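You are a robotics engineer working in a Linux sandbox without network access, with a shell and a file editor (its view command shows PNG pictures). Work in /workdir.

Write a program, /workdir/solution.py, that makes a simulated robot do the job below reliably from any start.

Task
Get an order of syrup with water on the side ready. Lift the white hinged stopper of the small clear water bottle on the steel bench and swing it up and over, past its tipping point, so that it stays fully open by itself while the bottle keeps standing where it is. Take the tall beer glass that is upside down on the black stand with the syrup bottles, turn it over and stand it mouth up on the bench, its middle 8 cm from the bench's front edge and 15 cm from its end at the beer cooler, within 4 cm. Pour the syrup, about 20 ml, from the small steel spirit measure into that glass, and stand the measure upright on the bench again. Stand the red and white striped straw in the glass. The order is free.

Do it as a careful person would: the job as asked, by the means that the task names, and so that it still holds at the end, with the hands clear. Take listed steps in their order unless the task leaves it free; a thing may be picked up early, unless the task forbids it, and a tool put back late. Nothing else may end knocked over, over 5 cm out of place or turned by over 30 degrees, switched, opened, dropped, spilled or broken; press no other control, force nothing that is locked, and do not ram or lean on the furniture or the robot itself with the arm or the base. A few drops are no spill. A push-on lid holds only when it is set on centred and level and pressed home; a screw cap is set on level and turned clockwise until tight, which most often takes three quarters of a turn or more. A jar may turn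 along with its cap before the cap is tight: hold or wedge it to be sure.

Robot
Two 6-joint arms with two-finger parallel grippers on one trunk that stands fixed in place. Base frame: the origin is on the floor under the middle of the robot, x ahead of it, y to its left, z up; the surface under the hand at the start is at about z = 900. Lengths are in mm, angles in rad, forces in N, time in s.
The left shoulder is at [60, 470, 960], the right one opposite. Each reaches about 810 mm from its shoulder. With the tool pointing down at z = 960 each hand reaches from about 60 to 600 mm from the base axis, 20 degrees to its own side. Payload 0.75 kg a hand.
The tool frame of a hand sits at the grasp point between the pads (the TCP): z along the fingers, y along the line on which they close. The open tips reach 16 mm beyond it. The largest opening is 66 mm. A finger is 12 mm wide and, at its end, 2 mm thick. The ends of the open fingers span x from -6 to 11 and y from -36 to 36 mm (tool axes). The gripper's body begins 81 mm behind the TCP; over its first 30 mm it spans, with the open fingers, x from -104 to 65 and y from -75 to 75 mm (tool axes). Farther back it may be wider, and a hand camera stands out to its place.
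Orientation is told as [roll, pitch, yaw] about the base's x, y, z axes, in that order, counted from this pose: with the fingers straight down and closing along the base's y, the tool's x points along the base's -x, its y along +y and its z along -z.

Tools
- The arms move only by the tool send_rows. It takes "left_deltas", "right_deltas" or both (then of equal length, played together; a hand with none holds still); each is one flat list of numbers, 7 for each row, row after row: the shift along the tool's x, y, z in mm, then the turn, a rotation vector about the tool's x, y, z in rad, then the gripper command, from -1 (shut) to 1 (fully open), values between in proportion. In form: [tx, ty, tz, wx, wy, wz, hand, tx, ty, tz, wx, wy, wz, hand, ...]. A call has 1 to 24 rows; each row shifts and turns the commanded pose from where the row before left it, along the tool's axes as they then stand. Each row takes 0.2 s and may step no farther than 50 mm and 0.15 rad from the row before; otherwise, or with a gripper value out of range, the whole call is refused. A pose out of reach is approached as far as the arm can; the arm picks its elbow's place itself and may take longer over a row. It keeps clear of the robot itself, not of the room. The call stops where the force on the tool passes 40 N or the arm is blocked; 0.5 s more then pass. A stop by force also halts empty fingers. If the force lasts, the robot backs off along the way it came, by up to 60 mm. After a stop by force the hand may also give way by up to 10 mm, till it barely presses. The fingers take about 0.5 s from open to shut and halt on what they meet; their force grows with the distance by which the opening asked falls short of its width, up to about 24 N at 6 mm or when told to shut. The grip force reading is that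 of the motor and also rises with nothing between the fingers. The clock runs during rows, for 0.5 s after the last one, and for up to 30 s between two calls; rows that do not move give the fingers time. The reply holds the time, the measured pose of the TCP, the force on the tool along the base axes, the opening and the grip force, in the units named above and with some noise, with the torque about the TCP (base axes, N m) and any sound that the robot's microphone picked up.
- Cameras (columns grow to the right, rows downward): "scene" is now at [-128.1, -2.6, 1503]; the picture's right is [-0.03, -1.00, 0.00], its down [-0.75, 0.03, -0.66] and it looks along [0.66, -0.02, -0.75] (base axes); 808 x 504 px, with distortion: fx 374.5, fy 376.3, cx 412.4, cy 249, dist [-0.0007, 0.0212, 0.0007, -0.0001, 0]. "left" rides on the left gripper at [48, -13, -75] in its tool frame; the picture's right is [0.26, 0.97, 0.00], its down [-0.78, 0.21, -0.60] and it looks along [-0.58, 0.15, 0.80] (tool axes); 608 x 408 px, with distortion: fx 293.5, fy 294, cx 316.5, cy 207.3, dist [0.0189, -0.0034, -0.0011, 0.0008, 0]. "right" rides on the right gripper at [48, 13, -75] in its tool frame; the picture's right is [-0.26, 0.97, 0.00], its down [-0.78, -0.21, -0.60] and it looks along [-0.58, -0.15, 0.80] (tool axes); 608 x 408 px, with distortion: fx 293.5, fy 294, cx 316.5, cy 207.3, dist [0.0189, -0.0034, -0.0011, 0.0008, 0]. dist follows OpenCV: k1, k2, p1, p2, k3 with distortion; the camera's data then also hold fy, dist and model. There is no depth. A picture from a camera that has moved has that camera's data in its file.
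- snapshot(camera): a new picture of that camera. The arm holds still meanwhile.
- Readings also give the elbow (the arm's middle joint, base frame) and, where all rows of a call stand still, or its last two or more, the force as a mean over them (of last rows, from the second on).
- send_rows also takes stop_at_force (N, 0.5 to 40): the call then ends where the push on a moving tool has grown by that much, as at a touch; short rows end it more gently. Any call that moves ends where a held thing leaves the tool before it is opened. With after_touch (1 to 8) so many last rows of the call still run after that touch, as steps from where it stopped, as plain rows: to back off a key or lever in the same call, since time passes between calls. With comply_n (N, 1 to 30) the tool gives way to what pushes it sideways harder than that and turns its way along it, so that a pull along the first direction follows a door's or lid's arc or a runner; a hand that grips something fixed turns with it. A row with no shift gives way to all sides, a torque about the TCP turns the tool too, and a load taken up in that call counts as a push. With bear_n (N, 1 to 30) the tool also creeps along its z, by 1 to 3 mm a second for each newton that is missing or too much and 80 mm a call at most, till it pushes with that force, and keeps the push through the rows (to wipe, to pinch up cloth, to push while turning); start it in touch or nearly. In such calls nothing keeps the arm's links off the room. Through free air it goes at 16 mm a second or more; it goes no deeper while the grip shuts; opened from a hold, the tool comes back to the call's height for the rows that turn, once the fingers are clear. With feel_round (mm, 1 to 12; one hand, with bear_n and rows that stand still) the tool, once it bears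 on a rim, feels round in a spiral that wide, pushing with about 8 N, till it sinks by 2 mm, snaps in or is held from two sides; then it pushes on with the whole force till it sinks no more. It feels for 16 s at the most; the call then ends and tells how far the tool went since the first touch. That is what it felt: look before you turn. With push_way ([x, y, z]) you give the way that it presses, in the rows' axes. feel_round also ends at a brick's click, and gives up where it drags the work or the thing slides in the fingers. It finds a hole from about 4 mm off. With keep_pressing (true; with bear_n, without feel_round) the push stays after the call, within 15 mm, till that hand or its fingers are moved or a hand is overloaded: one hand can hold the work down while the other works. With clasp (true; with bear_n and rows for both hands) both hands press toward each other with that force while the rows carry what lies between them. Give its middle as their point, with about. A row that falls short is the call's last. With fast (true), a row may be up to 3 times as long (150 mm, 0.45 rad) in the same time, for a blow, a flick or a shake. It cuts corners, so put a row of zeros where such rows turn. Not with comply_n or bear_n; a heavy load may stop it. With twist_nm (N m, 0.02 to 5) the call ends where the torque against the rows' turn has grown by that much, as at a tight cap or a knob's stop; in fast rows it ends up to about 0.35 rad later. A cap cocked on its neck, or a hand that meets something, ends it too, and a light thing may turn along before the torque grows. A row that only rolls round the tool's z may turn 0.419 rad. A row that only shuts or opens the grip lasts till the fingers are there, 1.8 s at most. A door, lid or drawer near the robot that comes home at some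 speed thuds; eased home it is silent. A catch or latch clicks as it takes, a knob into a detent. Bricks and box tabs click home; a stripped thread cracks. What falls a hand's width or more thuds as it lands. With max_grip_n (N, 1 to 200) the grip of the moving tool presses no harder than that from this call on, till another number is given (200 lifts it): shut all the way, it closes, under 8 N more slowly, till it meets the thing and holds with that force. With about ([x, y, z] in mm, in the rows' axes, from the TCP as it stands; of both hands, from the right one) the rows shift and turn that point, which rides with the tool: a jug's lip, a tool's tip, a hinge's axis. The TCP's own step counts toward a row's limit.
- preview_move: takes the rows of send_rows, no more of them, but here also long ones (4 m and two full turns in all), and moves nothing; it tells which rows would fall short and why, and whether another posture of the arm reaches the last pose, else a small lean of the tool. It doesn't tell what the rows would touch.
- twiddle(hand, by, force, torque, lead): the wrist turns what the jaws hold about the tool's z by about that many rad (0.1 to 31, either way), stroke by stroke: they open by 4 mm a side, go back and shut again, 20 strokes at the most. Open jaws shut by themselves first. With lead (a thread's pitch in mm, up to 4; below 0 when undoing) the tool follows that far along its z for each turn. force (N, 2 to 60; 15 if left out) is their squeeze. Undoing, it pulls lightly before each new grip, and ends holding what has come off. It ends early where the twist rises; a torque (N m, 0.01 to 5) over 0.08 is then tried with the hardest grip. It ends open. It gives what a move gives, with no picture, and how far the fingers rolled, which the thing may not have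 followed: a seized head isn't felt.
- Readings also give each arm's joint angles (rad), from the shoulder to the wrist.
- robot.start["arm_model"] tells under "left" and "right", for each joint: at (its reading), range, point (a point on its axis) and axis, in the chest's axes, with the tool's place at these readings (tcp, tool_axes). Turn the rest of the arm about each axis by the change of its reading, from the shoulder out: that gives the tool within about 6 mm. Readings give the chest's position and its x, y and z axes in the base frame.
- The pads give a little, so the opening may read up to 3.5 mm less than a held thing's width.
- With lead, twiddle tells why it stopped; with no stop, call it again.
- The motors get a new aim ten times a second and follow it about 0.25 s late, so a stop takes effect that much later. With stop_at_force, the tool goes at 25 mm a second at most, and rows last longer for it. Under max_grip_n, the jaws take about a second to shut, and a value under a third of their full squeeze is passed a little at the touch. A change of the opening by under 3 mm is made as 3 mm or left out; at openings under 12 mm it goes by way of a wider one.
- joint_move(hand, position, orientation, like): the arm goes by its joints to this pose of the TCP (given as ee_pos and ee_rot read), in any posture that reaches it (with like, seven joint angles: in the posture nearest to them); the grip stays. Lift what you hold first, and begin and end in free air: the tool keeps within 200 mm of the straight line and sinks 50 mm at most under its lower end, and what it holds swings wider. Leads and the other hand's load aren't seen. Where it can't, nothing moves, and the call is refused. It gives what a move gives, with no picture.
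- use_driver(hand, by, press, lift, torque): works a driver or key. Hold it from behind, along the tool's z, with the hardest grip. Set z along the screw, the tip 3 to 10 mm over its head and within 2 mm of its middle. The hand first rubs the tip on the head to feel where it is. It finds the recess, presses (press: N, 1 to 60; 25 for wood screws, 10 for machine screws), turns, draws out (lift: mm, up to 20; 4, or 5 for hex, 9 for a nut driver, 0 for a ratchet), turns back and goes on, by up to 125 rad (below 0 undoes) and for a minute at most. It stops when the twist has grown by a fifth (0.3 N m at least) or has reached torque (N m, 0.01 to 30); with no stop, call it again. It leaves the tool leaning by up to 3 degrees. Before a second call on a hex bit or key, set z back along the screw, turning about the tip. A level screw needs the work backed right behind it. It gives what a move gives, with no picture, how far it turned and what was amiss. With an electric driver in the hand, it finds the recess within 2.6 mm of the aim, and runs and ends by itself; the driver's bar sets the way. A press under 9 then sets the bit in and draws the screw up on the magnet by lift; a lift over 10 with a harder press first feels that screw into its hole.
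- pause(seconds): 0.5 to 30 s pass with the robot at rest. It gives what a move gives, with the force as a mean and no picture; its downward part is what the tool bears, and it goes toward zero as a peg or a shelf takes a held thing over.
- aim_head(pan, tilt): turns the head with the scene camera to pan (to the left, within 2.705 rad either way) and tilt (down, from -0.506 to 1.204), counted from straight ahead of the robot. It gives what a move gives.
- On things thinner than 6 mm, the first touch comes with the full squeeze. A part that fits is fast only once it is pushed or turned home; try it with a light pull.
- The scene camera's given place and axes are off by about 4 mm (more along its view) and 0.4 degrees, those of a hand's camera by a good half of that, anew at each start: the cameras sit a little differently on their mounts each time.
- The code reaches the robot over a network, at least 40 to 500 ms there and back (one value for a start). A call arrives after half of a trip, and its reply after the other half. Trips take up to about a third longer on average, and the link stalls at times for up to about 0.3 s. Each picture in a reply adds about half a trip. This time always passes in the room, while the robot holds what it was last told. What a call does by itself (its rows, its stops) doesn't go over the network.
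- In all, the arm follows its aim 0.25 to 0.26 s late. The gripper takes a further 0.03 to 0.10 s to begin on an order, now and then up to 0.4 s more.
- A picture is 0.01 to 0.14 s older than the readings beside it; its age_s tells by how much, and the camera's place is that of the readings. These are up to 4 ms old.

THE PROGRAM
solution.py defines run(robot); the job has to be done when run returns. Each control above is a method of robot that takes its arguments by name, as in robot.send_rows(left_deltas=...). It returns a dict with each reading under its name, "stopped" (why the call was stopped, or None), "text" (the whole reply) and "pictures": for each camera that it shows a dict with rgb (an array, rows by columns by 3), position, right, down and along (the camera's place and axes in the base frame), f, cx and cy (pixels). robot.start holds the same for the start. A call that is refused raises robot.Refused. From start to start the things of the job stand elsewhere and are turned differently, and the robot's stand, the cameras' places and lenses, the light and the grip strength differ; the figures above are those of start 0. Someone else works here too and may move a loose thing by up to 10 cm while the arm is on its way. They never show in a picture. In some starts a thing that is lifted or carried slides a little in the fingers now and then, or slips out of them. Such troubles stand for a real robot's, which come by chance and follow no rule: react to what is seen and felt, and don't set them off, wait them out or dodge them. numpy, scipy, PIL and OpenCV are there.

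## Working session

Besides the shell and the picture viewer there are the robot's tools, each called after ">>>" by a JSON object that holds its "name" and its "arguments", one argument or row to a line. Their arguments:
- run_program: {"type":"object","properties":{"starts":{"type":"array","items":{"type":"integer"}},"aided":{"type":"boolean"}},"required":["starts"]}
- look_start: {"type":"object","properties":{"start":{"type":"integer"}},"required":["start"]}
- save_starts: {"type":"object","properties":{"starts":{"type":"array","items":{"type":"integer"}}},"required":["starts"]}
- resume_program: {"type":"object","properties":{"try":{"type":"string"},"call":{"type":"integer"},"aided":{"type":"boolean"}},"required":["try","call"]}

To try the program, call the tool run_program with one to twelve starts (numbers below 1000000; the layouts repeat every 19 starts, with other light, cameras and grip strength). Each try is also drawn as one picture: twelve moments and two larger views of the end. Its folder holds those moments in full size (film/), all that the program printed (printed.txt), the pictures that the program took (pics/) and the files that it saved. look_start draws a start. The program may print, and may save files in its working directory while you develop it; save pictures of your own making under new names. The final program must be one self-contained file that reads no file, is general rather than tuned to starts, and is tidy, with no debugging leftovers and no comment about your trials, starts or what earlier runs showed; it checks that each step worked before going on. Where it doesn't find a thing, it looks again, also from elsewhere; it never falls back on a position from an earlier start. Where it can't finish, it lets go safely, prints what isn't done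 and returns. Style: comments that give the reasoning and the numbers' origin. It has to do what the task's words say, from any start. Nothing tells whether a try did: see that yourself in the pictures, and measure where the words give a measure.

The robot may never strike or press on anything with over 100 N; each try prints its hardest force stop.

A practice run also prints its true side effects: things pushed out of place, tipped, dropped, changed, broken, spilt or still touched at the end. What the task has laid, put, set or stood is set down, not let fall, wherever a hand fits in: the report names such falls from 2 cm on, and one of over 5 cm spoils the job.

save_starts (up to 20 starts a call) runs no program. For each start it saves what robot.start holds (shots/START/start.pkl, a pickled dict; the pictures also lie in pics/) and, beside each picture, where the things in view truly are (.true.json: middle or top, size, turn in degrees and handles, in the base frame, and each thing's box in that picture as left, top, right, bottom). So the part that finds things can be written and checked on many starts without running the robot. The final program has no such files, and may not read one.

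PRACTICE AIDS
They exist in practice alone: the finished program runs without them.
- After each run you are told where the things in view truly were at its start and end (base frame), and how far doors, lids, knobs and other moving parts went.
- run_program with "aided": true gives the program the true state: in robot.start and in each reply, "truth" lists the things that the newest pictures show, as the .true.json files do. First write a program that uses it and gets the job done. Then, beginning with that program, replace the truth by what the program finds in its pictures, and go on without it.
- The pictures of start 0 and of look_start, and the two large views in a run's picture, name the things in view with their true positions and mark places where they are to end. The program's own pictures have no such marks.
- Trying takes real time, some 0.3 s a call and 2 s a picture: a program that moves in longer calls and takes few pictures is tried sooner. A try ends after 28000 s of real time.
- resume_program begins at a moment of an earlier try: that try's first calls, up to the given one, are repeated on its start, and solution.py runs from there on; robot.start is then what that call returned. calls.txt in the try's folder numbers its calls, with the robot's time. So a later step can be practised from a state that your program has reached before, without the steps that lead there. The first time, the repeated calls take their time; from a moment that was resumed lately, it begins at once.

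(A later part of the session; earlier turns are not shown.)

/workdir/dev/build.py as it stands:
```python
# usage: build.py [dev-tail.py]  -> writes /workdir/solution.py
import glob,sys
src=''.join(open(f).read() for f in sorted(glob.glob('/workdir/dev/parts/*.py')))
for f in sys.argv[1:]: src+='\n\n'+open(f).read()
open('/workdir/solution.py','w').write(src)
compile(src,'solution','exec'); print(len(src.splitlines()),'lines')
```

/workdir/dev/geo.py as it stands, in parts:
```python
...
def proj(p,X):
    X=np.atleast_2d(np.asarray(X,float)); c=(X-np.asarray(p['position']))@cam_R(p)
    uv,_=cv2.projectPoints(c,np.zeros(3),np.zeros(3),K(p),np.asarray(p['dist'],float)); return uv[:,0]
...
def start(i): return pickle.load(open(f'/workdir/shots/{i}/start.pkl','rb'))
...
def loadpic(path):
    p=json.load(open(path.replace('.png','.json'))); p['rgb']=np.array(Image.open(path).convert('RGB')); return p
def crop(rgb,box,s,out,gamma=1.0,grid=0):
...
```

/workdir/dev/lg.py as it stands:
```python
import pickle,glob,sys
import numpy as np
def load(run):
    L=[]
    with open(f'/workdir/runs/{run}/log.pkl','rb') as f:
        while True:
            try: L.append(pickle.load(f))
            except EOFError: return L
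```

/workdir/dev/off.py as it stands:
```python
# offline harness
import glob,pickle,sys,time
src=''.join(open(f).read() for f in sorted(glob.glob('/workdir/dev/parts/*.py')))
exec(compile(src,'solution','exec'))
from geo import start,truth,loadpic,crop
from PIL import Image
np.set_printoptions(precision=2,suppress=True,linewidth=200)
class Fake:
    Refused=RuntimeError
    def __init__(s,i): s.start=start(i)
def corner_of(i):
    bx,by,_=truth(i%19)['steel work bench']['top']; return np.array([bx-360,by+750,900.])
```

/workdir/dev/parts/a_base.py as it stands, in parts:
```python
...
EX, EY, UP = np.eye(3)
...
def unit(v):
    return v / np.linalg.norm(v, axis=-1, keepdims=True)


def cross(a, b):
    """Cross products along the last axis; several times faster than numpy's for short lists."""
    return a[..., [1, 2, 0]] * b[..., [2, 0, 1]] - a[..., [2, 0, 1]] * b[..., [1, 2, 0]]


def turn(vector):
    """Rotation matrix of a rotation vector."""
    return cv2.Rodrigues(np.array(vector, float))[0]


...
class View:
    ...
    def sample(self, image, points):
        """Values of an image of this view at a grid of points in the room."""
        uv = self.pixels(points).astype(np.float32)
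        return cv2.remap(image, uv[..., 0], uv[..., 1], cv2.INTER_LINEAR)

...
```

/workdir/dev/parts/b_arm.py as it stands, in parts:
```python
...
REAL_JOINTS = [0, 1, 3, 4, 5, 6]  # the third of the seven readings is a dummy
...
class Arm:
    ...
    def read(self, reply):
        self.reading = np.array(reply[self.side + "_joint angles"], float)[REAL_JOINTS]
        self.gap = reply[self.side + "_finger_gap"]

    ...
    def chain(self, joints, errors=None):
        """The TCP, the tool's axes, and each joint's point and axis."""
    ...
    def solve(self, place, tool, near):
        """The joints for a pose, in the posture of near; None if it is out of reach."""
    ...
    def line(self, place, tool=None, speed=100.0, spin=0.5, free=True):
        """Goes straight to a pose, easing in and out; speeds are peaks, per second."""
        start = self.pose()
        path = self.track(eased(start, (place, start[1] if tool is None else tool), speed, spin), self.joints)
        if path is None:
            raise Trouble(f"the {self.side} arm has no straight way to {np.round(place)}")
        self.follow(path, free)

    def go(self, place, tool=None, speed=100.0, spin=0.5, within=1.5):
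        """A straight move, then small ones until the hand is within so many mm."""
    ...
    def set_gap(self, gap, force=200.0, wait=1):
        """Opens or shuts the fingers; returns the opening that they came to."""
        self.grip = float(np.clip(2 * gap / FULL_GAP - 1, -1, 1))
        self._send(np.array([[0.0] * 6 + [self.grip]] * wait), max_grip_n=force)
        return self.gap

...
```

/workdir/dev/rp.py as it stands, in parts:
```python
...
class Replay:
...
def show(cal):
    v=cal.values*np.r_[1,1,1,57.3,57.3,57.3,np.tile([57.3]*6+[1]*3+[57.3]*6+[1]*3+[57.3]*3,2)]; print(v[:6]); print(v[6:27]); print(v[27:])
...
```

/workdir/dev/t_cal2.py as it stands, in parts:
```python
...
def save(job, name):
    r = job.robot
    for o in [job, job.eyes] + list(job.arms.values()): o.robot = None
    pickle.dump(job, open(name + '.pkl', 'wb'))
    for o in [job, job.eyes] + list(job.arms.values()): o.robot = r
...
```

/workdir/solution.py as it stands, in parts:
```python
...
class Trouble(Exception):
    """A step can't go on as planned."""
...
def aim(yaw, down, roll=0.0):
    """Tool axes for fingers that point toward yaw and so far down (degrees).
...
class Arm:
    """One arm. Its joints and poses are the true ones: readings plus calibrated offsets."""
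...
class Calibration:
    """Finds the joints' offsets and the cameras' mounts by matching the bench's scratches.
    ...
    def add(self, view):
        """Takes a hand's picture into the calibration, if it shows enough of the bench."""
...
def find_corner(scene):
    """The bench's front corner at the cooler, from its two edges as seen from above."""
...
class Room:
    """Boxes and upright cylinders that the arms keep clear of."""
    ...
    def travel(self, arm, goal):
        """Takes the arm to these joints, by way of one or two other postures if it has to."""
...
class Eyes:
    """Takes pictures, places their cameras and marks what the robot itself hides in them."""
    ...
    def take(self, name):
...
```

View /workdir/pics/a.png

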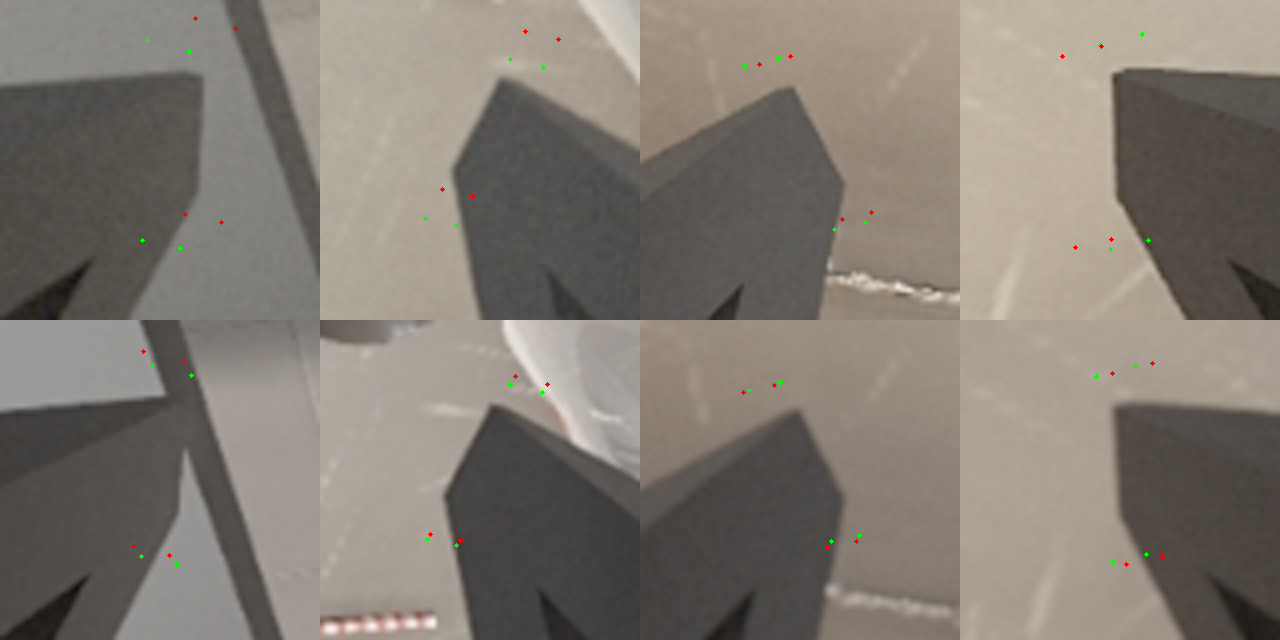

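```bash
cd /workdir/dev
cat > logger.py <<'EOF'
# ---- development only: logs every call, saves and loads states ----
import pickle as _pk, time, sys
np.set_printoptions(precision=2, suppress=True, linewidth=200)
class _Log:
    def __init__(s, robot, calls=0):
        s._r = robot; s.Refused = robot.Refused; s.start = robot.start; s.tag = ''; s.calls = calls; s.T = {}; s.last = None
        s._add('start', {}, robot.start)
    def _add(s, name, kw, r):
        e = dict(name=name, kw=kw, tag=s.tag, r={k: v for k, v in r.items() if k != 'text' or name in ('preview_move',) or r.get('stopped')})
        if 'pictures' in r:
            e['r']['pictures'] = {c: {k: v for k, v in p.items() if k != 'rgb'} for c, p in r['pictures'].items()}
        for t in r.get('truth', []): s.T[t['name']] = t
        if 'left_force' in r: s.last = r
        with open('log.pkl', 'ab') as f: _pk.dump(e, f)
    def __getattr__(s, name):
        def call(**kw):
            r = getattr(s._r, name)(**kw); s.calls += 1; s._add(name, kw, r); return r
        return call
class _P(_pk.Pickler):
    def persistent_id(s, o):
        if isinstance(o, type) and globals().get(o.__name__) is o and o.__module__ == __name__: return o.__name__
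        if isinstance(o, _Log): return 'robot'
def _save(job):
    with open('state_%d.pkl' % job.robot.calls, 'wb') as f: _P(f).dump((job, job.robot.T))
    print('saved at call', job.robot.calls)
def _load(robot, path):
    class U(_pk.Unpickler):
        def persistent_load(s, name): return robot if name == 'robot' else globals()[name]
    job, T = U(open(path, 'rb')).load(); robot.T = {**T, **robot.T}
    return job
EOF
cat > parts/f_job.py <<'EOF'


# --- The job -------------------------------------------------------------------------------

# Poses for calibrating, as (place from the bench's corner, yaw, down, roll): they all show the
# bare front of the bench, and between them every joint swings by a radian or so.
SURVEY = {
    "left": [((-80, -20, 210), -70, 40, -75), ((130, -30, 260), -100, 40, -105), ((100, -110, 200), -100, 40, -15),
             ((0, -150, 220), -50, 75, 60), ((-10, -120, 230), -20, 80, 0), ((-70, -180, 230), -40, 20, 165)],
    "right": [((20, -730, 170), 40, 30, -135), ((130, -560, 260), 100, 20, 105), ((60, -520, 200), 30, 85, 0),
              ((-20, -460, 220), -20, 50, 0), ((-60, -420, 170), 40, 40, -75)],
}


class Job:
    def __init__(self, robot):
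        self.robot = robot
        self.arms = {side: Arm(robot, side) for side in ("left", "right")}
        self.left, self.right = self.arms["left"], self.arms["right"]
        self.homes = {side: arm.joints for side, arm in self.arms.items()}
        self.eyes = Eyes(robot, self.arms)

    def survey(self):
        self.robot.aim_head(pan=0.1, tilt=0.8)
        scene = self.eyes.take("scene")
        self.corner = find_corner(scene)
        self.room = self.first_room()
        self.eyes.calibration = calibration = Calibration(self.arms, scene, self.corner)
        for side, arm in self.arms.items():
            for place, *angles in SURVEY[side]:
                postures = [j for j in arm.postures(self.corner + place, aim(*angles)) if j[4] > 0.3]
                if postures:
                    self.room.travel(arm, postures[0])
                    calibration.add(self.eyes.take(side))
        self.corner = find_corner(scene)
        self.room = self.first_room()

    def first_room(self):
        room, C = Room(self.corner), self.corner
        room.posts['bottle'] = (C[:2] + [190, -310], 45, 275); room.posts['glass'] = (C[:2] + [278, 161], 32, 160)
        room.posts['measure'] = (np.array(self.robot.T['spirit measure']['centre'][:2]), 23, 90)
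        return room

    def reach(self, arm, place, tool):
        postures = [j for j in arm.postures(place, tool) if abs(j[4]) > 0.2]
        if not postures:
            raise Trouble(f"the {arm.side} arm can't reach {np.round(place)}")
        self.room.travel(arm, min(postures, key=lambda j: np.abs(j - arm.joints).sum()))
EOF
cat > t1.py <<'EOF'
def run(robot):
    robot = _Log(robot)
    job = Job(robot); job.survey(); print(job.corner); _save(job)
    robot.tag = 'look'
    H = np.array(robot.T['swing stopper']['handles'][0])
    R = job.right
    for d, o in (((0, -70, -20), (90, 0, 180)), ((-60, -40, -15), (35, 0, 180)), ((-75, 0, -15), (0, 0, 180)), ((-50, -30, 45), (35, 40, 180))):
        try: job.reach(R, H + d, aim(*o)); job.eyes.take('right')
        except Trouble as e: print(e)
    job.room.travel(R, job.homes['right']); _save(job)
    L = job.left
    G = np.array(robot.T['tall beer glass']['centre'])
    for d, o in (((-130, -70, 20), (28, 0, 180)),):
        try: job.reach(L, G + d, aim(*o)); job.eyes.take('left'); print(L.joints)
        except Trouble as e: print(e)
    _save(job)
EOF
python3 build.py logger.py t1.py
```

```text
736 lines
```

>>> {"name": "run_program", "arguments": {
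  "starts": [0,3,7],
  "aided": true
}}

```text
start 0: the program ran to its end; ended at 145 s after 55 calls; force stops 0; side effects: none; picture: runs/011_start0/film.png
truly, at the start (base frame, mm): swing stopper middle [448.0, -70.0, 1143.0], turned to 0.0 degrees (shut 0.0, open 125.0); tall beer glass middle [538.0, 401.0, 979.0], turned 75.0 degrees; steel work bench top [620.0, -510.0, 900.0], turned -90.0 degrees; spirit measure middle [501.0, 23.0, 944.0], turned -48.0 degrees; paper straw middle [313.0, -32.0, 903.0], turned -31.0 degrees; black steel stand middle [733.0, 570.0, 450.0], turned -90.0 degrees; water flow lever middle [435.0, 513.0, 1274.0], turned to 80.0 degrees (shut 0.0, open 90.0); faceted tumbler middle [396.0, 551.0, 1021.0], turned -80.0 degrees; paper towel middle [419.0, 588.0, 971.0], its own corners [[346.0, 725.0, 973.0], [346.0, 469.0, 947.0], [492.0, 462.0, 950.0], [492.0, 725.0, 974.0]], 96% lying open; drip tray grid middle [419.0, 601.0, 970.0], turned -90.0 degrees; syrup bottle cap middle [616.0, 381.0, 1206.0], turned -48.0 degrees; bar spoon middle [535.0, -410.0, 904.0], turned -90.0 degrees; peach syrup bottle middle [616.0, 381.0, 1058.0], turned -48.0 degrees; braided beer hose middle [402.0, 462.0, 768.0]; tongs middle [625.0, -486.0, 915.0], turned -90.0 degrees; bucket bail middle [356.0, 595.0, 771.0], turned to -0.0 degrees (shut 0.0, open 170.0)
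truly, at the end (base frame, mm): swing stopper middle [448.0, -70.0, 1143.0], turned to 0.0 degrees (shut 0.0, open 125.0); tall beer glass middle [538.0, 401.0, 979.0], turned 75.0 degrees; steel work bench top [620.0, -510.0, 900.0], turned -90.0 degrees; spirit measure middle [501.0, 23.0, 944.0], turned -48.0 degrees; paper straw middle [313.0, -32.0, 903.0], turned -31.0 degrees; black steel stand middle [733.0, 570.0, 450.0], turned -90.0 degrees; peach syrup bottle middle [616.0, 381.0, 1058.0], turned -48.0 degrees; faceted tumbler middle [396.0, 551.0, 1021.0], turned -80.0 degrees; card reader cancel key middle [555.0, 156.0, 925.0], slid to -0.0 (shut 0.0, open 2.0); card reader seven key middle [571.0, 158.0, 928.0], slid to -0.0 (shut 0.0, open 2.0); paper towel middle [419.0, 588.0, 971.0], its own corners [[346.0, 725.0, 973.0], [346.0, 469.0, 947.0], [492.0, 462.0, 950.0], [492.0, 725.0, 974.0]], 96% lying open; card reader zero key middle [557.0, 140.0, 925.0], slid to -0.0 (shut 0.0, open 2.0); card reader four key middle [587.0, 161.0, 931.0], slid to -0.0 (shut 0.0, open 2.0); card reader eight key middle [573.0, 142.0, 928.0], slid to -0.0 (shut 0.0, open 2.0); braided beer hose middle [402.0, 462.0, 768.0]; card reader one key middle [603.0, 163.0, 934.0], slid to -0.0 (shut 0.0, open 2.0)
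truly, parts that move: swing stopper turns from 0 (shut) to 125 (open) degrees: 0 at the start, 0 to 0 on the way, 0 at the end; water flow lever turns from 0 (shut) to 90 (open) degrees: 80 at the start, 80 to 80 on the way, 80 at the end; bucket bail turns from 0 (shut) to 170 (open) degrees: -0 at the start, -0 to -0 on the way, -0 at the end; chilled water tap handle turns from 0 (shut) to 48 (open) degrees: 0 at the start, 0 to 0 on the way, 0 at the end; beer tap handle turns from 0 (shut) to 48 (open) degrees: 0 at the start, 0 to 0 on the way, 0 at the end; card reader cancel key slides from 0 (shut) to 2 (open) mm: -0 at the start, -0 to -0 on the way, -0 at the end; top drawer slides from 0 (shut) to 475 (open) mm: 0 at the start, 0 to 0 on the way, 0 at the end; card reader zero key slides from 0 (shut) to 2 (open) mm: -0 at the start, -0 to -0 on the way, -0 at the end
[262. 236. 900.]
saved at call 28
saved at call 51
[ 0.93  0.18  2.34 -1.69  1.47 -0.61]
saved at call 55

start 3: the program ran to its end; ended at 117 s after 47 calls; force stops 0; side effects: none; picture: runs/011_start3/film.png
truly, at the start (base frame, mm): swing stopper middle [498.0, 30.0, 1143.0], turned to 0.0 degrees (shut 0.0, open 125.0); tall beer glass middle [588.0, 501.0, 979.0], turned 75.0 degrees; steel work bench top [670.0, -410.0, 900.0], turned -90.0 degrees; spirit measure middle [535.0, 261.0, 944.0], turned -91.0 degrees; paper straw middle [431.0, -44.0, 903.0], turned -7.0 degrees; black steel stand middle [784.0, 670.0, 450.0], turned -90.0 degrees; water flow lever middle [485.0, 613.0, 1274.0], turned to 80.0 degrees (shut 0.0, open 90.0); faceted tumbler middle [446.0, 651.0, 1021.0], turned -80.0 degrees; paper towel middle [469.0, 688.0, 971.0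], its own corners [[396.0, 825.0, 973.0], [396.0, 569.0, 947.0], [542.0, 562.0, 950.0], [542.0, 825.0, 974.0]], 96% lying open; drip tray grid middle [469.0, 701.0, 970.0], turned -90.0 degrees; syrup bottle cap middle [666.0, 481.0, 1206.0], turned -48.0 degrees; peach syrup bottle middle [666.0, 481.0, 1058.0], turned -48.0 degrees; bar spoon middle [585.0, -310.0, 904.0], turned -90.0 degrees; braided beer hose middle [452.0, 562.0, 768.0]; card reader cancel key middle [605.0, 256.0, 925.0], slid to -0.0 (shut 0.0, open 2.0); card reader seven key middle [621.0, 258.0, 928.0], slid to -0.0 (shut 0.0, open 2.0)
truly, at the end (base frame, mm): swing stopper middle [498.0, 30.0, 1143.0], turned to 0.0 degrees (shut 0.0, open 125.0); tall beer glass middle [588.0, 501.0, 979.0], turned 75.0 degrees; steel work bench top [670.0, -410.0, 900.0], turned -90.0 degrees; spirit measure middle [535.0, 261.0, 944.0], turned -91.0 degrees; paper straw middle [431.0, -44.0, 903.0], turned -7.0 degrees; black steel stand middle [784.0, 670.0, 450.0], turned -90.0 degrees; faceted tumbler middle [446.0, 651.0, 1021.0], turned -80.0 degrees; peach syrup bottle middle [666.0, 481.0, 1058.0], turned -48.0 degrees; card reader cancel key middle [605.0, 256.0, 925.0], slid to -0.0 (shut 0.0, open 2.0); card reader seven key middle [621.0, 258.0, 928.0], slid to -0.0 (shut 0.0, open 2.0); paper towel middle [469.0, 688.0, 971.0], its own corners [[396.0, 825.0, 973.0], [396.0, 569.0, 947.0], [542.0, 562.0, 950.0], [542.0, 825.0, 974.0]], 96% lying open; card reader zero key middle [607.0, 240.0, 925.0], slid to -0.0 (shut 0.0, open 2.0); card reader four key middle [637.0, 261.0, 931.0], slid to -0.0 (shut 0.0, open 2.0); braided beer hose middle [452.0, 562.0, 768.0]; card reader eight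 key middle [623.0, 242.0, 928.0], slid to -0.0 (shut 0.0, open 2.0); card reader one key middle [653.0, 263.0, 934.0], slid to -0.0 (shut 0.0, open 2.0)
truly, parts that move: swing stopper turns from 0 (shut) to 125 (open) degrees: 0 at the start, 0 to 0 on the way, 0 at the end; water flow lever turns from 0 (shut) to 90 (open) degrees: 80 at the start, 80 to 80 on the way, 80 at the end; card reader cancel key slides from 0 (shut) to 2 (open) mm: -0 at the start, -0 to -0 on the way, -0 at the end; card reader seven key slides from 0 (shut) to 2 (open) mm: -0 at the start, -0 to -0 on the way, -0 at the end; chilled water tap handle turns from 0 (shut) to 48 (open) degrees: 0 at the start, 0 to 0 on the way, 0 at the end; beer tap handle turns from 0 (shut) to 48 (open) degrees: 0 at the start, 0 to 0 on the way, 0 at the end; card reader zero key slides from 0 (shut) to 2 (open) mm: -0 at the start, -0 to -0 on the way, -0 at the end; card reader enter key slides from 0 (shut) to 2 (open) mm: -0 at the start, -0 to -0 on the way, -0 at the end
[318. 333. 900.]
saved at call 28
the right arm can't reach [ 425.   30. 1141.]
saved at call 43
[ 0.55  0.13  2.44 -2.04  1.3  -0.5 ]
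saved at call 47

start 7: the program ran to its end; ended at 121 s after 53 calls; force stops 0; side effects: none; picture: runs/011_start7/film.png
truly, at the start (base frame, mm): swing stopper middle [448.0, 30.0, 1143.0], turned to 0.0 degrees (shut 0.0, open 125.0); tall beer glass middle [538.0, 501.0, 979.0], turned 75.0 degrees; steel work bench top [620.0, -410.0, 900.0], turned -90.0 degrees; spirit measure middle [363.0, 100.0, 944.0], turned -124.0 degrees; paper straw middle [419.0, -93.0, 903.0], turned -167.0 degrees; black steel stand middle [733.0, 670.0, 450.0], turned -90.0 degrees; faceted tumbler middle [396.0, 651.0, 1021.0], turned -80.0 degrees; paper towel middle [419.0, 688.0, 971.0], its own corners [[346.0, 825.0, 973.0], [346.0, 569.0, 947.0], [492.0, 562.0, 950.0], [492.0, 825.0, 974.0]], 96% lying open; syrup bottle cap middle [616.0, 481.0, 1206.0], turned -48.0 degrees; peach syrup bottle middle [616.0, 481.0, 1058.0], turned -48.0 degrees; bar spoon middle [535.0, -310.0, 904.0], turned -90.0 degrees; syrup bottle cap middle [701.0, 482.0, 1206.0], turned -28.0 degrees; card reader cancel key middle [555.0, 256.0, 925.0], slid to -0.0 (shut 0.0, open 2.0); card reader seven key middle [571.0, 258.0, 928.0], slid to -0.0 (shut 0.0, open 2.0); braided beer hose middle [402.0, 562.0, 768.0]; card reader zero key middle [557.0, 240.0, 925.0], slid to -0.0 (shut 0.0, open 2.0)
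truly, at the end (base frame, mm): swing stopper middle [448.0, 30.0, 1143.0], turned to 0.0 degrees (shut 0.0, open 125.0); tall beer glass middle [538.0, 501.0, 979.0], turned 75.0 degrees; steel work bench top [620.0, -410.0, 900.0], turned -90.0 degrees; spirit measure middle [363.0, 100.0, 944.0], turned -124.0 degrees; paper straw middle [419.0, -93.0, 903.0], turned -167.0 degrees; black steel stand middle [733.0, 670.0, 450.0], turned -90.0 degrees; peach syrup bottle middle [616.0, 481.0, 1058.0], turned -48.0 degrees; faceted tumbler middle [396.0, 651.0, 1021.0], turned -80.0 degrees; card reader cancel key middle [555.0, 256.0, 925.0], slid to -0.0 (shut 0.0, open 2.0); card reader seven key middle [571.0, 258.0, 928.0], slid to -0.0 (shut 0.0, open 2.0); card reader zero key middle [557.0, 240.0, 925.0], slid to -0.0 (shut 0.0, open 2.0); card reader four key middle [587.0, 261.0, 931.0], slid to -0.0 (shut 0.0, open 2.0); card reader eight key middle [573.0, 242.0, 928.0], slid to -0.0 (shut 0.0, open 2.0); paper towel middle [419.0, 688.0, 971.0], its own corners [[346.0, 825.0, 973.0], [346.0, 569.0, 947.0], [492.0, 562.0, 950.0], [492.0, 825.0, 974.0]], 96% lying open; card reader one key middle [603.0, 263.0, 934.0], slid to -0.0 (shut 0.0, open 2.0); card reader enter key middle [559.0, 223.0, 925.0], slid to -0.0 (shut 0.0, open 2.0)
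truly, parts that move: swing stopper turns from 0 (shut) to 125 (open) degrees: 0 at the start, 0 to 0 on the way, 0 at the end; card reader cancel key slides from 0 (shut) to 2 (open) mm: -0 at the start, -0 to -0 on the way, -0 at the end; card reader seven key slides from 0 (shut) to 2 (open) mm: -0 at the start, -0 to -0 on the way, -0 at the end; card reader zero key slides from 0 (shut) to 2 (open) mm: -0 at the start, -0 to -0 on the way, -0 at the end; chilled water tap handle turns from 0 (shut) to 48 (open) degrees: 0 at the start, 0 to 0 on the way, 0 at the end; beer tap handle turns from 0 (shut) to 48 (open) degrees: 0 at the start, 0 to 0 on the way, 0 at the end; card reader enter key slides from 0 (shut) to 2 (open) mm: -0 at the start, -0 to -0 on the way, -0 at the end; kitchen scale tare button slides from 0 (shut) to 2 (open) mm: -0 at the start, -0 to -0 on the way, -0 at the end
[264. 343. 900.]
saved at call 28
saved at call 49
[ 0.66  0.02  2.61 -1.94  1.38 -0.49]
saved at call 53
```

```bash
cd /workdir; ls runs/011_start0/pics/*.png | tail -6; python3 - <<'EOF'
import sys; sys.path.insert(0,'dev')
from geo import *
import glob
fs=sorted(glob.glob('runs/011_start0/pics/*right.png'))[-4:]
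ims=[]
for f in fs:
    p=loadpic(f); c=proj(p,[450,-70,1128])[0].astype(int)
    x0=int(np.clip(c[0]-100,0,408)); y0=int(np.clip(c[1]-100,0,208))
    ims.append(crop(p['rgb'],(x0,y0,x0+200,y0+200),3,None,0.8))
Image.fromarray(np.vstack([np.hstack(ims[:2]),np.hstack(ims[2:])])).save('pics/a.png')
EOF
```

```text
runs/011_start0/pics/039_right.png
runs/011_start0/pics/047_right.png
runs/011_start0/pics/055_right.png
runs/011_start0/pics/060_right.png
runs/011_start0/pics/065_right.png
runs/011_start0/pics/075_left.png
```

View /workdir/pics/a.png

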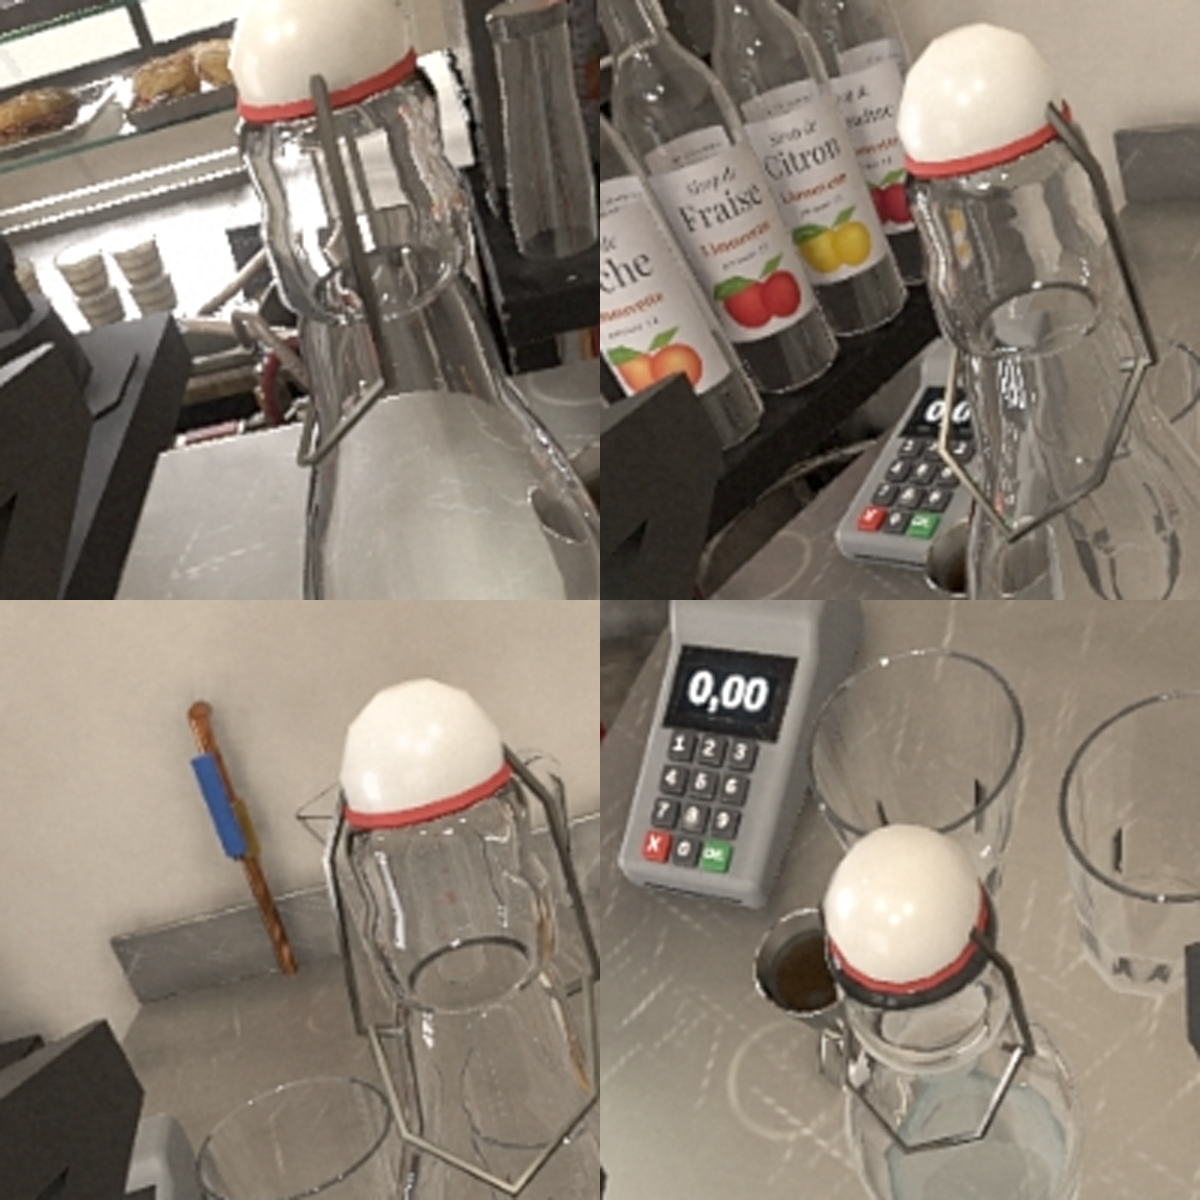

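```bash
cd /workdir/dev; cat > vp.py <<'EOF'
from rp import *
def vplane(v,c,half,z0,z1,res=0.2,gamma=0.8,step=10,img=None):
    d=unit(np.r_[c[:2]-v.place[:2],0]); r=np.array([d[1],-d[0],0])
    s=np.arange(-half,half,res); z=np.arange(z1,z0,-res)
    g=np.r_[c[:2],0]+s[None,:,None]*r+z[:,None,None]*UP
    im=v.sample(v.rgb if img is None else img,g); im=(255*(im/255.)**gamma).astype(np.uint8)
    for zz in range(int(z0//step+1)*step,int(z1),step):
        y=int((z1-zz)/res); cv2.line(im,(0,y),(8,y),(255,255,0),1); cv2.putText(im,str(zz),(10,y+4),0,.35,(255,255,0),1)
    for ss in range(-int(half//10)*10,int(half),10):
        x=int((ss+half)/res); cv2.line(im,(x,0),(x,8 if ss else 20),(255,255,0),1)
    return im
EOF
python3 - <<'EOF'
from vp import *
R=Replay('011_start0'); show(R.cal)
vs=[v for v in R.views if v.tag=='look']
for v in vs: print(v.place)
Image.fromarray(np.hstack([vplane(v,np.array([450.,-70]),35,1070,1175) for v in vs[:4]])).save('../pics/a.png')
Image.fromarray(crop(vs[4].rgb,(0,0,608,408),2,None,0.6)).save('../pics/b.png')
EOF
```

```text
[-3.27 -0.82 -2.88  0.49  0.37 -0.14]
[ 1.45  0.53 -0.37 -3.33 -1.03 -1.23 -0.45 -2.7   0.13  0.15 -0.11 -0.55 -0.6   0.89 -3.28  2.26 -2.59  2.65 -0.19 -0.12 -0.11]
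[ 0.59 -0.08 -0.31 -3.58  1.38 -1.73  0.45  2.24 -0.1  -0.48  0.2  -0.23  0.54 -0.42 -0.76 -0.91 -0.83  5.75  0.07 -0.03 -0.02]
[ 461.53 -209.38 1178.95]
[ 338.56 -163.84 1186.75]
[ 305.9   -80.25 1186.28]
[ 383.96 -127.49 1282.21]
[ 340.48  307.44 1047.78]
```

View /workdir/pics/a.png

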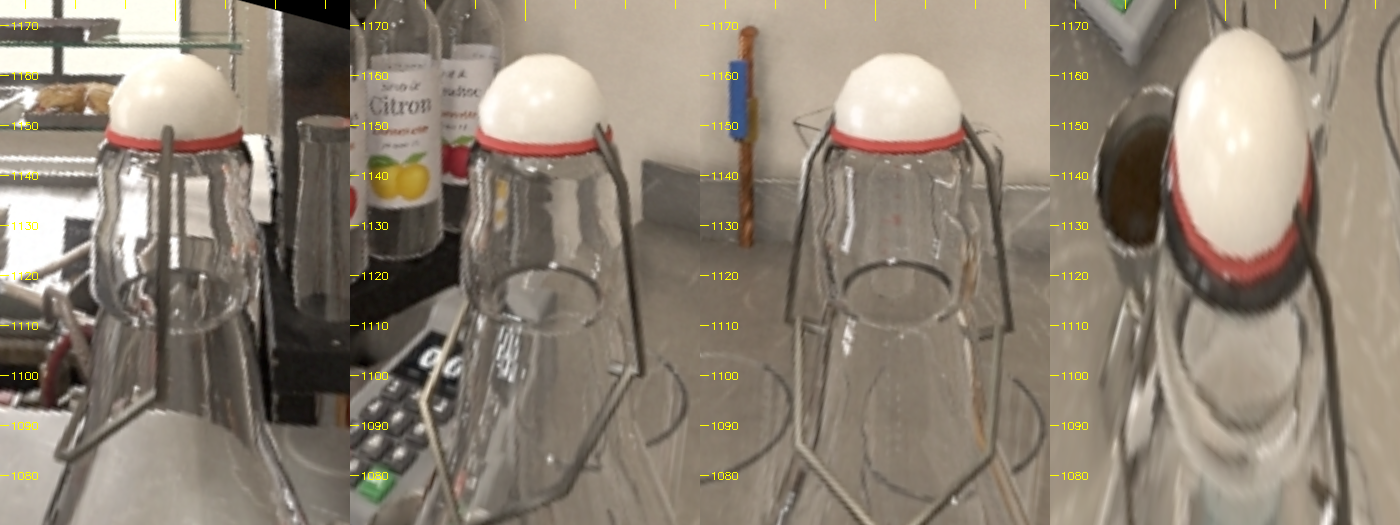

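View /workdir/pics/b.png

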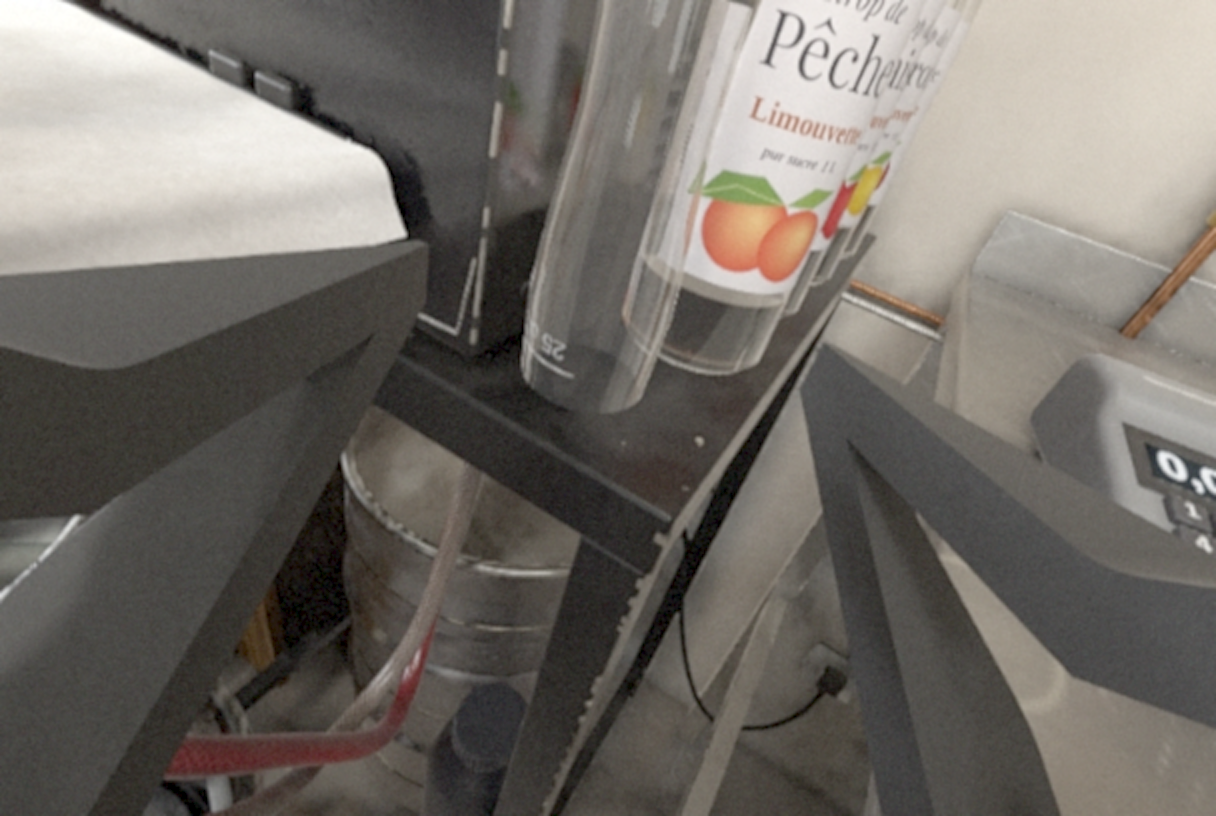

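```bash
cd /workdir/dev; cat > t2.py <<'EOF'
def st(robot, arm):
    t = robot.T['swing stopper']; r = robot.last
    return f"now {t['now']} pivot {t['pivot']} axis {t['axis']} F {np.array(r[arm.side + '_force'])}"
def run(robot):
    robot = _Log(robot, 28); job = _load(robot, '/workdir/runs/011_start0/state_28.pkl')
    R = job.right; robot.tag = 'look'
    P = np.array([450., -72.5, 1109])
    R.set_gap(0)
    def pose(a):
        Q = turn(-EY * np.radians(a))
        # roll 180: tool x is up. lower edge of the finger at r = 45
        tool = Q @ aim(90, 0, 180)
        return P + Q @ np.array([0, -6, 45 + 8.]), tool
    p, t = pose(-32)
    job.reach(R, p + [0, -60, 20], t)
    R.go(p, t, 60); print(R.pose()[0] - p, R.joints, st(robot, R))
    job.eyes.take('right'); _save(job)
    for a in range(-24, 90, 8):
        p, t = pose(a); R.line(p, t, 25, 0.4)
        if a % 24 == 0: job.eyes.take('scene')
        print(a, R.pose()[0] - p, st(robot, R))
        if robot.T['swing stopper']['now'] > 115 or abs(robot.T['swing stopper']['pivot'][0] - 450) > 12: break
    R.line(R.pose()[0] + [0, -70, 0]); job.eyes.take('right'); print(st(robot, R))
EOF
python3 build.py logger.py t2.py
```

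```text
743 lines
```

>>> {"name": "resume_program", "arguments": {
  "try": "011_start0",
  "call": 28,
  "aided": true
}}

```text
start 0: the program ran to its end; ended at 110 s after 15 calls; force stops 0; side effects: none; picture: runs/012_start0/film.png
truly, at the start (base frame, mm): swing stopper middle [448.0, -70.0, 1143.0], turned to 0.0 degrees (shut 0.0, open 125.0); tall beer glass middle [538.0, 401.0, 979.0], turned 75.0 degrees; steel work bench top [620.0, -510.0, 900.0], turned -90.0 degrees; spirit measure middle [501.0, 23.0, 944.0], turned -48.0 degrees; paper straw middle [313.0, -32.0, 903.0], turned -31.0 degrees; black steel stand middle [733.0, 570.0, 450.0], turned -90.0 degrees; water flow lever middle [435.0, 513.0, 1274.0], turned to 80.0 degrees (shut 0.0, open 90.0); faceted tumbler middle [396.0, 551.0, 1021.0], turned -80.0 degrees; paper towel middle [419.0, 588.0, 971.0], its own corners [[346.0, 725.0, 973.0], [346.0, 469.0, 947.0], [492.0, 462.0, 950.0], [492.0, 725.0, 974.0]], 96% lying open; drip tray grid middle [419.0, 601.0, 970.0], turned -90.0 degrees; syrup bottle cap middle [616.0, 381.0, 1206.0], turned -48.0 degrees; bar spoon middle [535.0, -410.0, 904.0], turned -90.0 degrees; peach syrup bottle middle [616.0, 381.0, 1058.0], turned -48.0 degrees; braided beer hose middle [402.0, 462.0, 768.0]; tongs middle [625.0, -486.0, 915.0], turned -90.0 degrees; bucket bail middle [356.0, 595.0, 771.0], turned to -0.0 degrees (shut 0.0, open 170.0)
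truly, at the end (base frame, mm): swing stopper middle [450.0, -69.0, 1143.0], turned to 0.0 degrees (shut 0.0, open 125.0); tall beer glass middle [538.0, 401.0, 979.0], turned 75.0 degrees; steel work bench top [620.0, -510.0, 900.0], turned -90.0 degrees; spirit measure middle [501.0, 23.0, 944.0], turned -48.0 degrees; paper straw middle [313.0, -32.0, 903.0], turned -31.0 degrees; black steel stand middle [733.0, 570.0, 450.0], turned -90.0 degrees; small water bottle middle [452.0, -69.0, 1023.0], turned -91.0 degrees; faceted tumbler middle [590.0, -180.0, 949.0], turned -50.0 degrees; faceted tumbler middle [598.0, -80.0, 949.0], turned -70.0 degrees; faceted tumbler middle [590.0, 20.0, 949.0], turned -90.0 degrees; tuna sandwich sign middle [630.0, -245.0, 901.0], turned 0.0 degrees; card reader enter key middle [559.0, 123.0, 925.0], slid to -0.0 (shut 0.0, open 2.0); card reader nine key middle [576.0, 126.0, 928.0], slid to -0.0 (shut 0.0, open 2.0); card reader six key middle [592.0, 128.0, 931.0], slid to -0.0 (shut 0.0, open 2.0); card reader zero key middle [557.0, 140.0, 925.0], slid to -0.0 (shut 0.0, open 2.0); card reader eight key middle [573.0, 142.0, 928.0], slid to -0.0 (shut 0.0, open 2.0)
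truly, parts that move: swing stopper turns from 0 (shut) to 125 (open) degrees: 0 at the start, 0 to 0.2 on the way, 0 at the end; water flow lever turns from 0 (shut) to 90 (open) degrees: 80 at the start, 80 to 80 on the way, 80 at the end; bucket bail turns from 0 (shut) to 170 (open) degrees: -0 at the start, -0 to -0 on the way, -0 at the end; card reader cancel key slides from 0 (shut) to 2 (open) mm: -0 at the start, -0 to -0 on the way, -0 at the end; top drawer slides from 0 (shut) to 475 (open) mm: 0 at the start, 0 to 0 on the way, 0 at the end; card reader zero key slides from 0 (shut) to 2 (open) mm: -0 at the start, -0 to -0 on the way, -0 at the end; card reader enter key slides from 0 (shut) to 2 (open) mm: -0 at the start, -0 to -0 on the way, -0 at the end; card reader seven key slides from 0 (shut) to 2 (open) mm: -0 at the start, -0 to -0 on the way, -0 at the end
[-0.79  0.22  0.3 ] [ 0.42  0.37  1.41 -1.46 -1.16 -1.25] now 0.0 pivot [450.0, -70.0, 1109.0] axis [0.0, -1.0, 0.0] F [-16.1  -9.5  -2.5]
saved at call 35
-24 [  4.18   1.78 -11.43] now 0.0 pivot [450.0, -70.0, 1109.0] axis [0.0, -1.0, 0.0] F [19.5  8.1 -0.3]
-16 [ 1.81 -1.35 -2.22] now 0.2 pivot [447.0, -69.0, 1109.0] axis [0.0, -1.0, 0.0] F [21.3  7.4 -1. ]
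-8 [-0.64  0.63  1.36] now 0.2 pivot [440.0, -67.0, 1110.0] axis [0.0, -1.0, 0.01] F [20.1  6.9 -0.1]
0 [-0.46 -1.03  4.21] now 0.2 pivot [436.0, -68.0, 1110.0] axis [0.0, -1.0, 0.01] F [19.3  6.4  1.9]
now 0.0 pivot [452.0, -69.0, 1109.0] axis [-0.01, -1.0, 0.0] F [18.3  7.1  0.4]
```

```bash
cd /workdir/dev; cat > an14.py <<'EOF'
from off import *
import lg
def torque(arm,j):
    tcp,tool,P,A=arm.chain(j)
    masses=[(1,(P[1]+P[2])/2,0.8),(2,(P[2]+P[3])/2,0.45),(3,(P[3]+P[4])/2,0.41),(4,(P[4]+P[5])/2,0.12),(5,tcp-110*tool[:,2],0.55)]
    t=np.zeros(6)
    for link,c,m in masses:
        for i in range(link+1): t[i]+=np.cross(c-P[i],[0,0,-9.81*m])@A[i]/1000
    return t
def trails(run,pre=None):
    L=lg.load(run)
    if pre: L=lg.load(pre[0])[:pre[1]+1]+L[1:]
    rob=Fake(0); rob.start=dict(L[0]['r']); rob.start['pictures']={c:dict(p,rgb=np.zeros((10,10,3),np.uint8)) for c,p in rob.start['pictures'].items()}
    arms={s:Arm(rob,s) for s in('left','right')}; cmd={s:a.pose(a.command) for s,a in arms.items()}; out=[]
    for n,e in enumerate(L[1:],1):
        for s,a in arms.items():
            path=None
            if e['name']=='send_rows' and s+'_deltas' in e['kw']:
                p,t=cmd[s]; path=[]; j=a.command
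                for r in np.reshape(e['kw'][s+'_deltas'],(-1,7)):
                    p=p+t@r[:3]; t=t@turn(r[3:6]); j2=a.solve(p,t,j); j=j if j2 is None else j2; path.append(j)
                cmd[s]=p,t
            if e['name']=='joint_move' and e['kw']['hand']==s:
                j=np.array(e['kw']['like'])[REAL_JOINTS]; cmd[s]=a.pose(j); path=[j]
            if path is not None:
                old=a.reading; a.read(e['r']); path=np.array([a.command]+path); a.command=path[-1]
                out.append(dict(n=n,side=s,name=e['name'],q=a.reading,e=a.reading-a.command,move=a.reading-old,path=path,tq=torque(a,a.reading),F=np.r_[e['r'][s+'_force'],e['r'][s+'_torque']]))
    return out
if __name__=='__main__':
    for o in trails('012_start0',('011_start0',28))[-12:]:
        print(o['n'],len(o['path'])-1,'dcmd',((o['path'][-1]-o['path'][0])*1000).round(),'move',(o['move']*1000).round(),'e',(o['e']*1000).round(),'tq',o['tq'])
    im=np.full((700,1500,3),255,np.uint8)
    cols=[(255,0,0),(0,150,0),(0,0,255),(200,0,200),(0,0,0)]
    for run,col in zip(('009_start0','010_start5','011_start0','011_start3','011_start7'),cols):
        for o in trails(run):
            if o['name']!='send_rows' or len(o['path'])<8 or np.abs(o['path'][-1]-o['path'][-2]).max()>0.04: continue
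            for i in range(6):
                if abs(o['move'][i])>0.03:
                    x=(i%3)*500+250+int(o['tq'][i]*[1,35,50,300,300,300][i]) if i in(1,2,3,4) else (i%3)*500+250+int(o['q'][i]*70); y=(i//3)*350+175-int(o['e'][i]*5000)
                    if o['move'][i]>0: cv2.circle(im,(x,y),3,col,-1)
                    else: cv2.drawMarker(im,(x,y),col,cv2.MARKER_TILTED_CROSS,7)
    for i in range(6):
        for k in range(-3,4): cv2.line(im,((i%3)*500+10,(i//3)*350+175+50*k),((i%3)*500+490,(i//3)*350+175+50*k),(200,200,200) if k else (0,0,0),1)
    Image.fromarray(im).save('../pics/a.png')
EOF
python3 an14.py
```

```text
27 2 dcmd [  3.  -9.  13.  -2. -21. -47.] move [  0. -12.  14.   3. -21. -56.] e [  7.  17.  -1. -10.  13.   7.] tq [0.   1.5  3.69 0.27 0.2  0.  ]
29 1 dcmd [0. 0. 0. 0. 0. 0.] move [ 2.  0.  2. -2. -1. -5.] e [  9.  17.   1. -12.  12.   2.] tq [0.   1.5  3.69 0.27 0.2  0.  ]
30 8 dcmd [-248.  165. -206. -171. -417. -160.] move [-245.  141. -194. -169. -412. -153.] e [11. -7. 13. -9. 17. 10.] tq [0.   2.47 3.88 0.19 0.28 0.  ]
31 1 dcmd [-339.  230. -265. -213. -657. -381.] move [-347.  236. -261. -201. -667. -391.] e [ 4. -1. 17.  3.  7. -0.] tq [ 0.    3.89  3.95 -0.1   0.25  0.  ]
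32 1 dcmd [-342.  241. -274. -216. -661. -385.] move [-344.  243. -280. -230. -663. -369.] e [  2.   1.  11. -10.   5.  16.] tq [ 0.    5.11  3.77 -0.41  0.1   0.  ]
33 8 dcmd [-271.  256.  -93. -115. -440. -118.] move [-270.  260.  -92. -110. -442. -132.] e [ 3.  5. 12. -6.  3.  2.] tq [ 0.    6.24  3.5  -0.51  0.12  0.  ]
34 9 dcmd [141.  73. -62.  39. 143. -27.] move [136.  71. -56.  40. 136. -32.] e [-2.  3. 18. -5. -4. -3.] tq [ 0.    6.65  3.56 -0.49  0.14  0.  ]
36 3 dcmd [   5.  -42.   35.  -11.    4. -136.] move [   5.    0.   17.   -8.    9. -131.] e [-1. 45.  0. -2.  1.  2.] tq [ 0.    6.65  3.55 -0.48  0.15  0.  ]
38 6 dcmd [   6.  -43.   27.   12.    1. -149.] move [   2.  -40.   28.    5.    0. -148.] e [-5. 48.  1. -9. -0.  3.] tq [ 0.    6.46  3.56 -0.48  0.14  0.  ]
39 3 dcmd [  11.  -26.   29.    6.    6. -149.] move [  12.  -26.   23.    2.    5. -141.] e [ -4.  49.  -5. -13.  -1.  11.] tq [ 0.    6.33  3.57 -0.48  0.14  0.  ]
40 3 dcmd [   6.  -23.   37.   10.    8. -158.] move [   5.  -28.   40.   24.    6. -171.] e [-5. 44. -2.  2. -3. -2.] tq [ 0.    6.18  3.56 -0.48  0.15  0.  ]
42 6 dcmd [-163.  -82.  119.  -37. -163.  -21.] move [-155.  -84.  121.  -42. -156.  -13.] e [ 2. 41.  0. -4.  4.  6.] tq [ 0.    5.63  3.45 -0.5   0.16  0.  ]
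```

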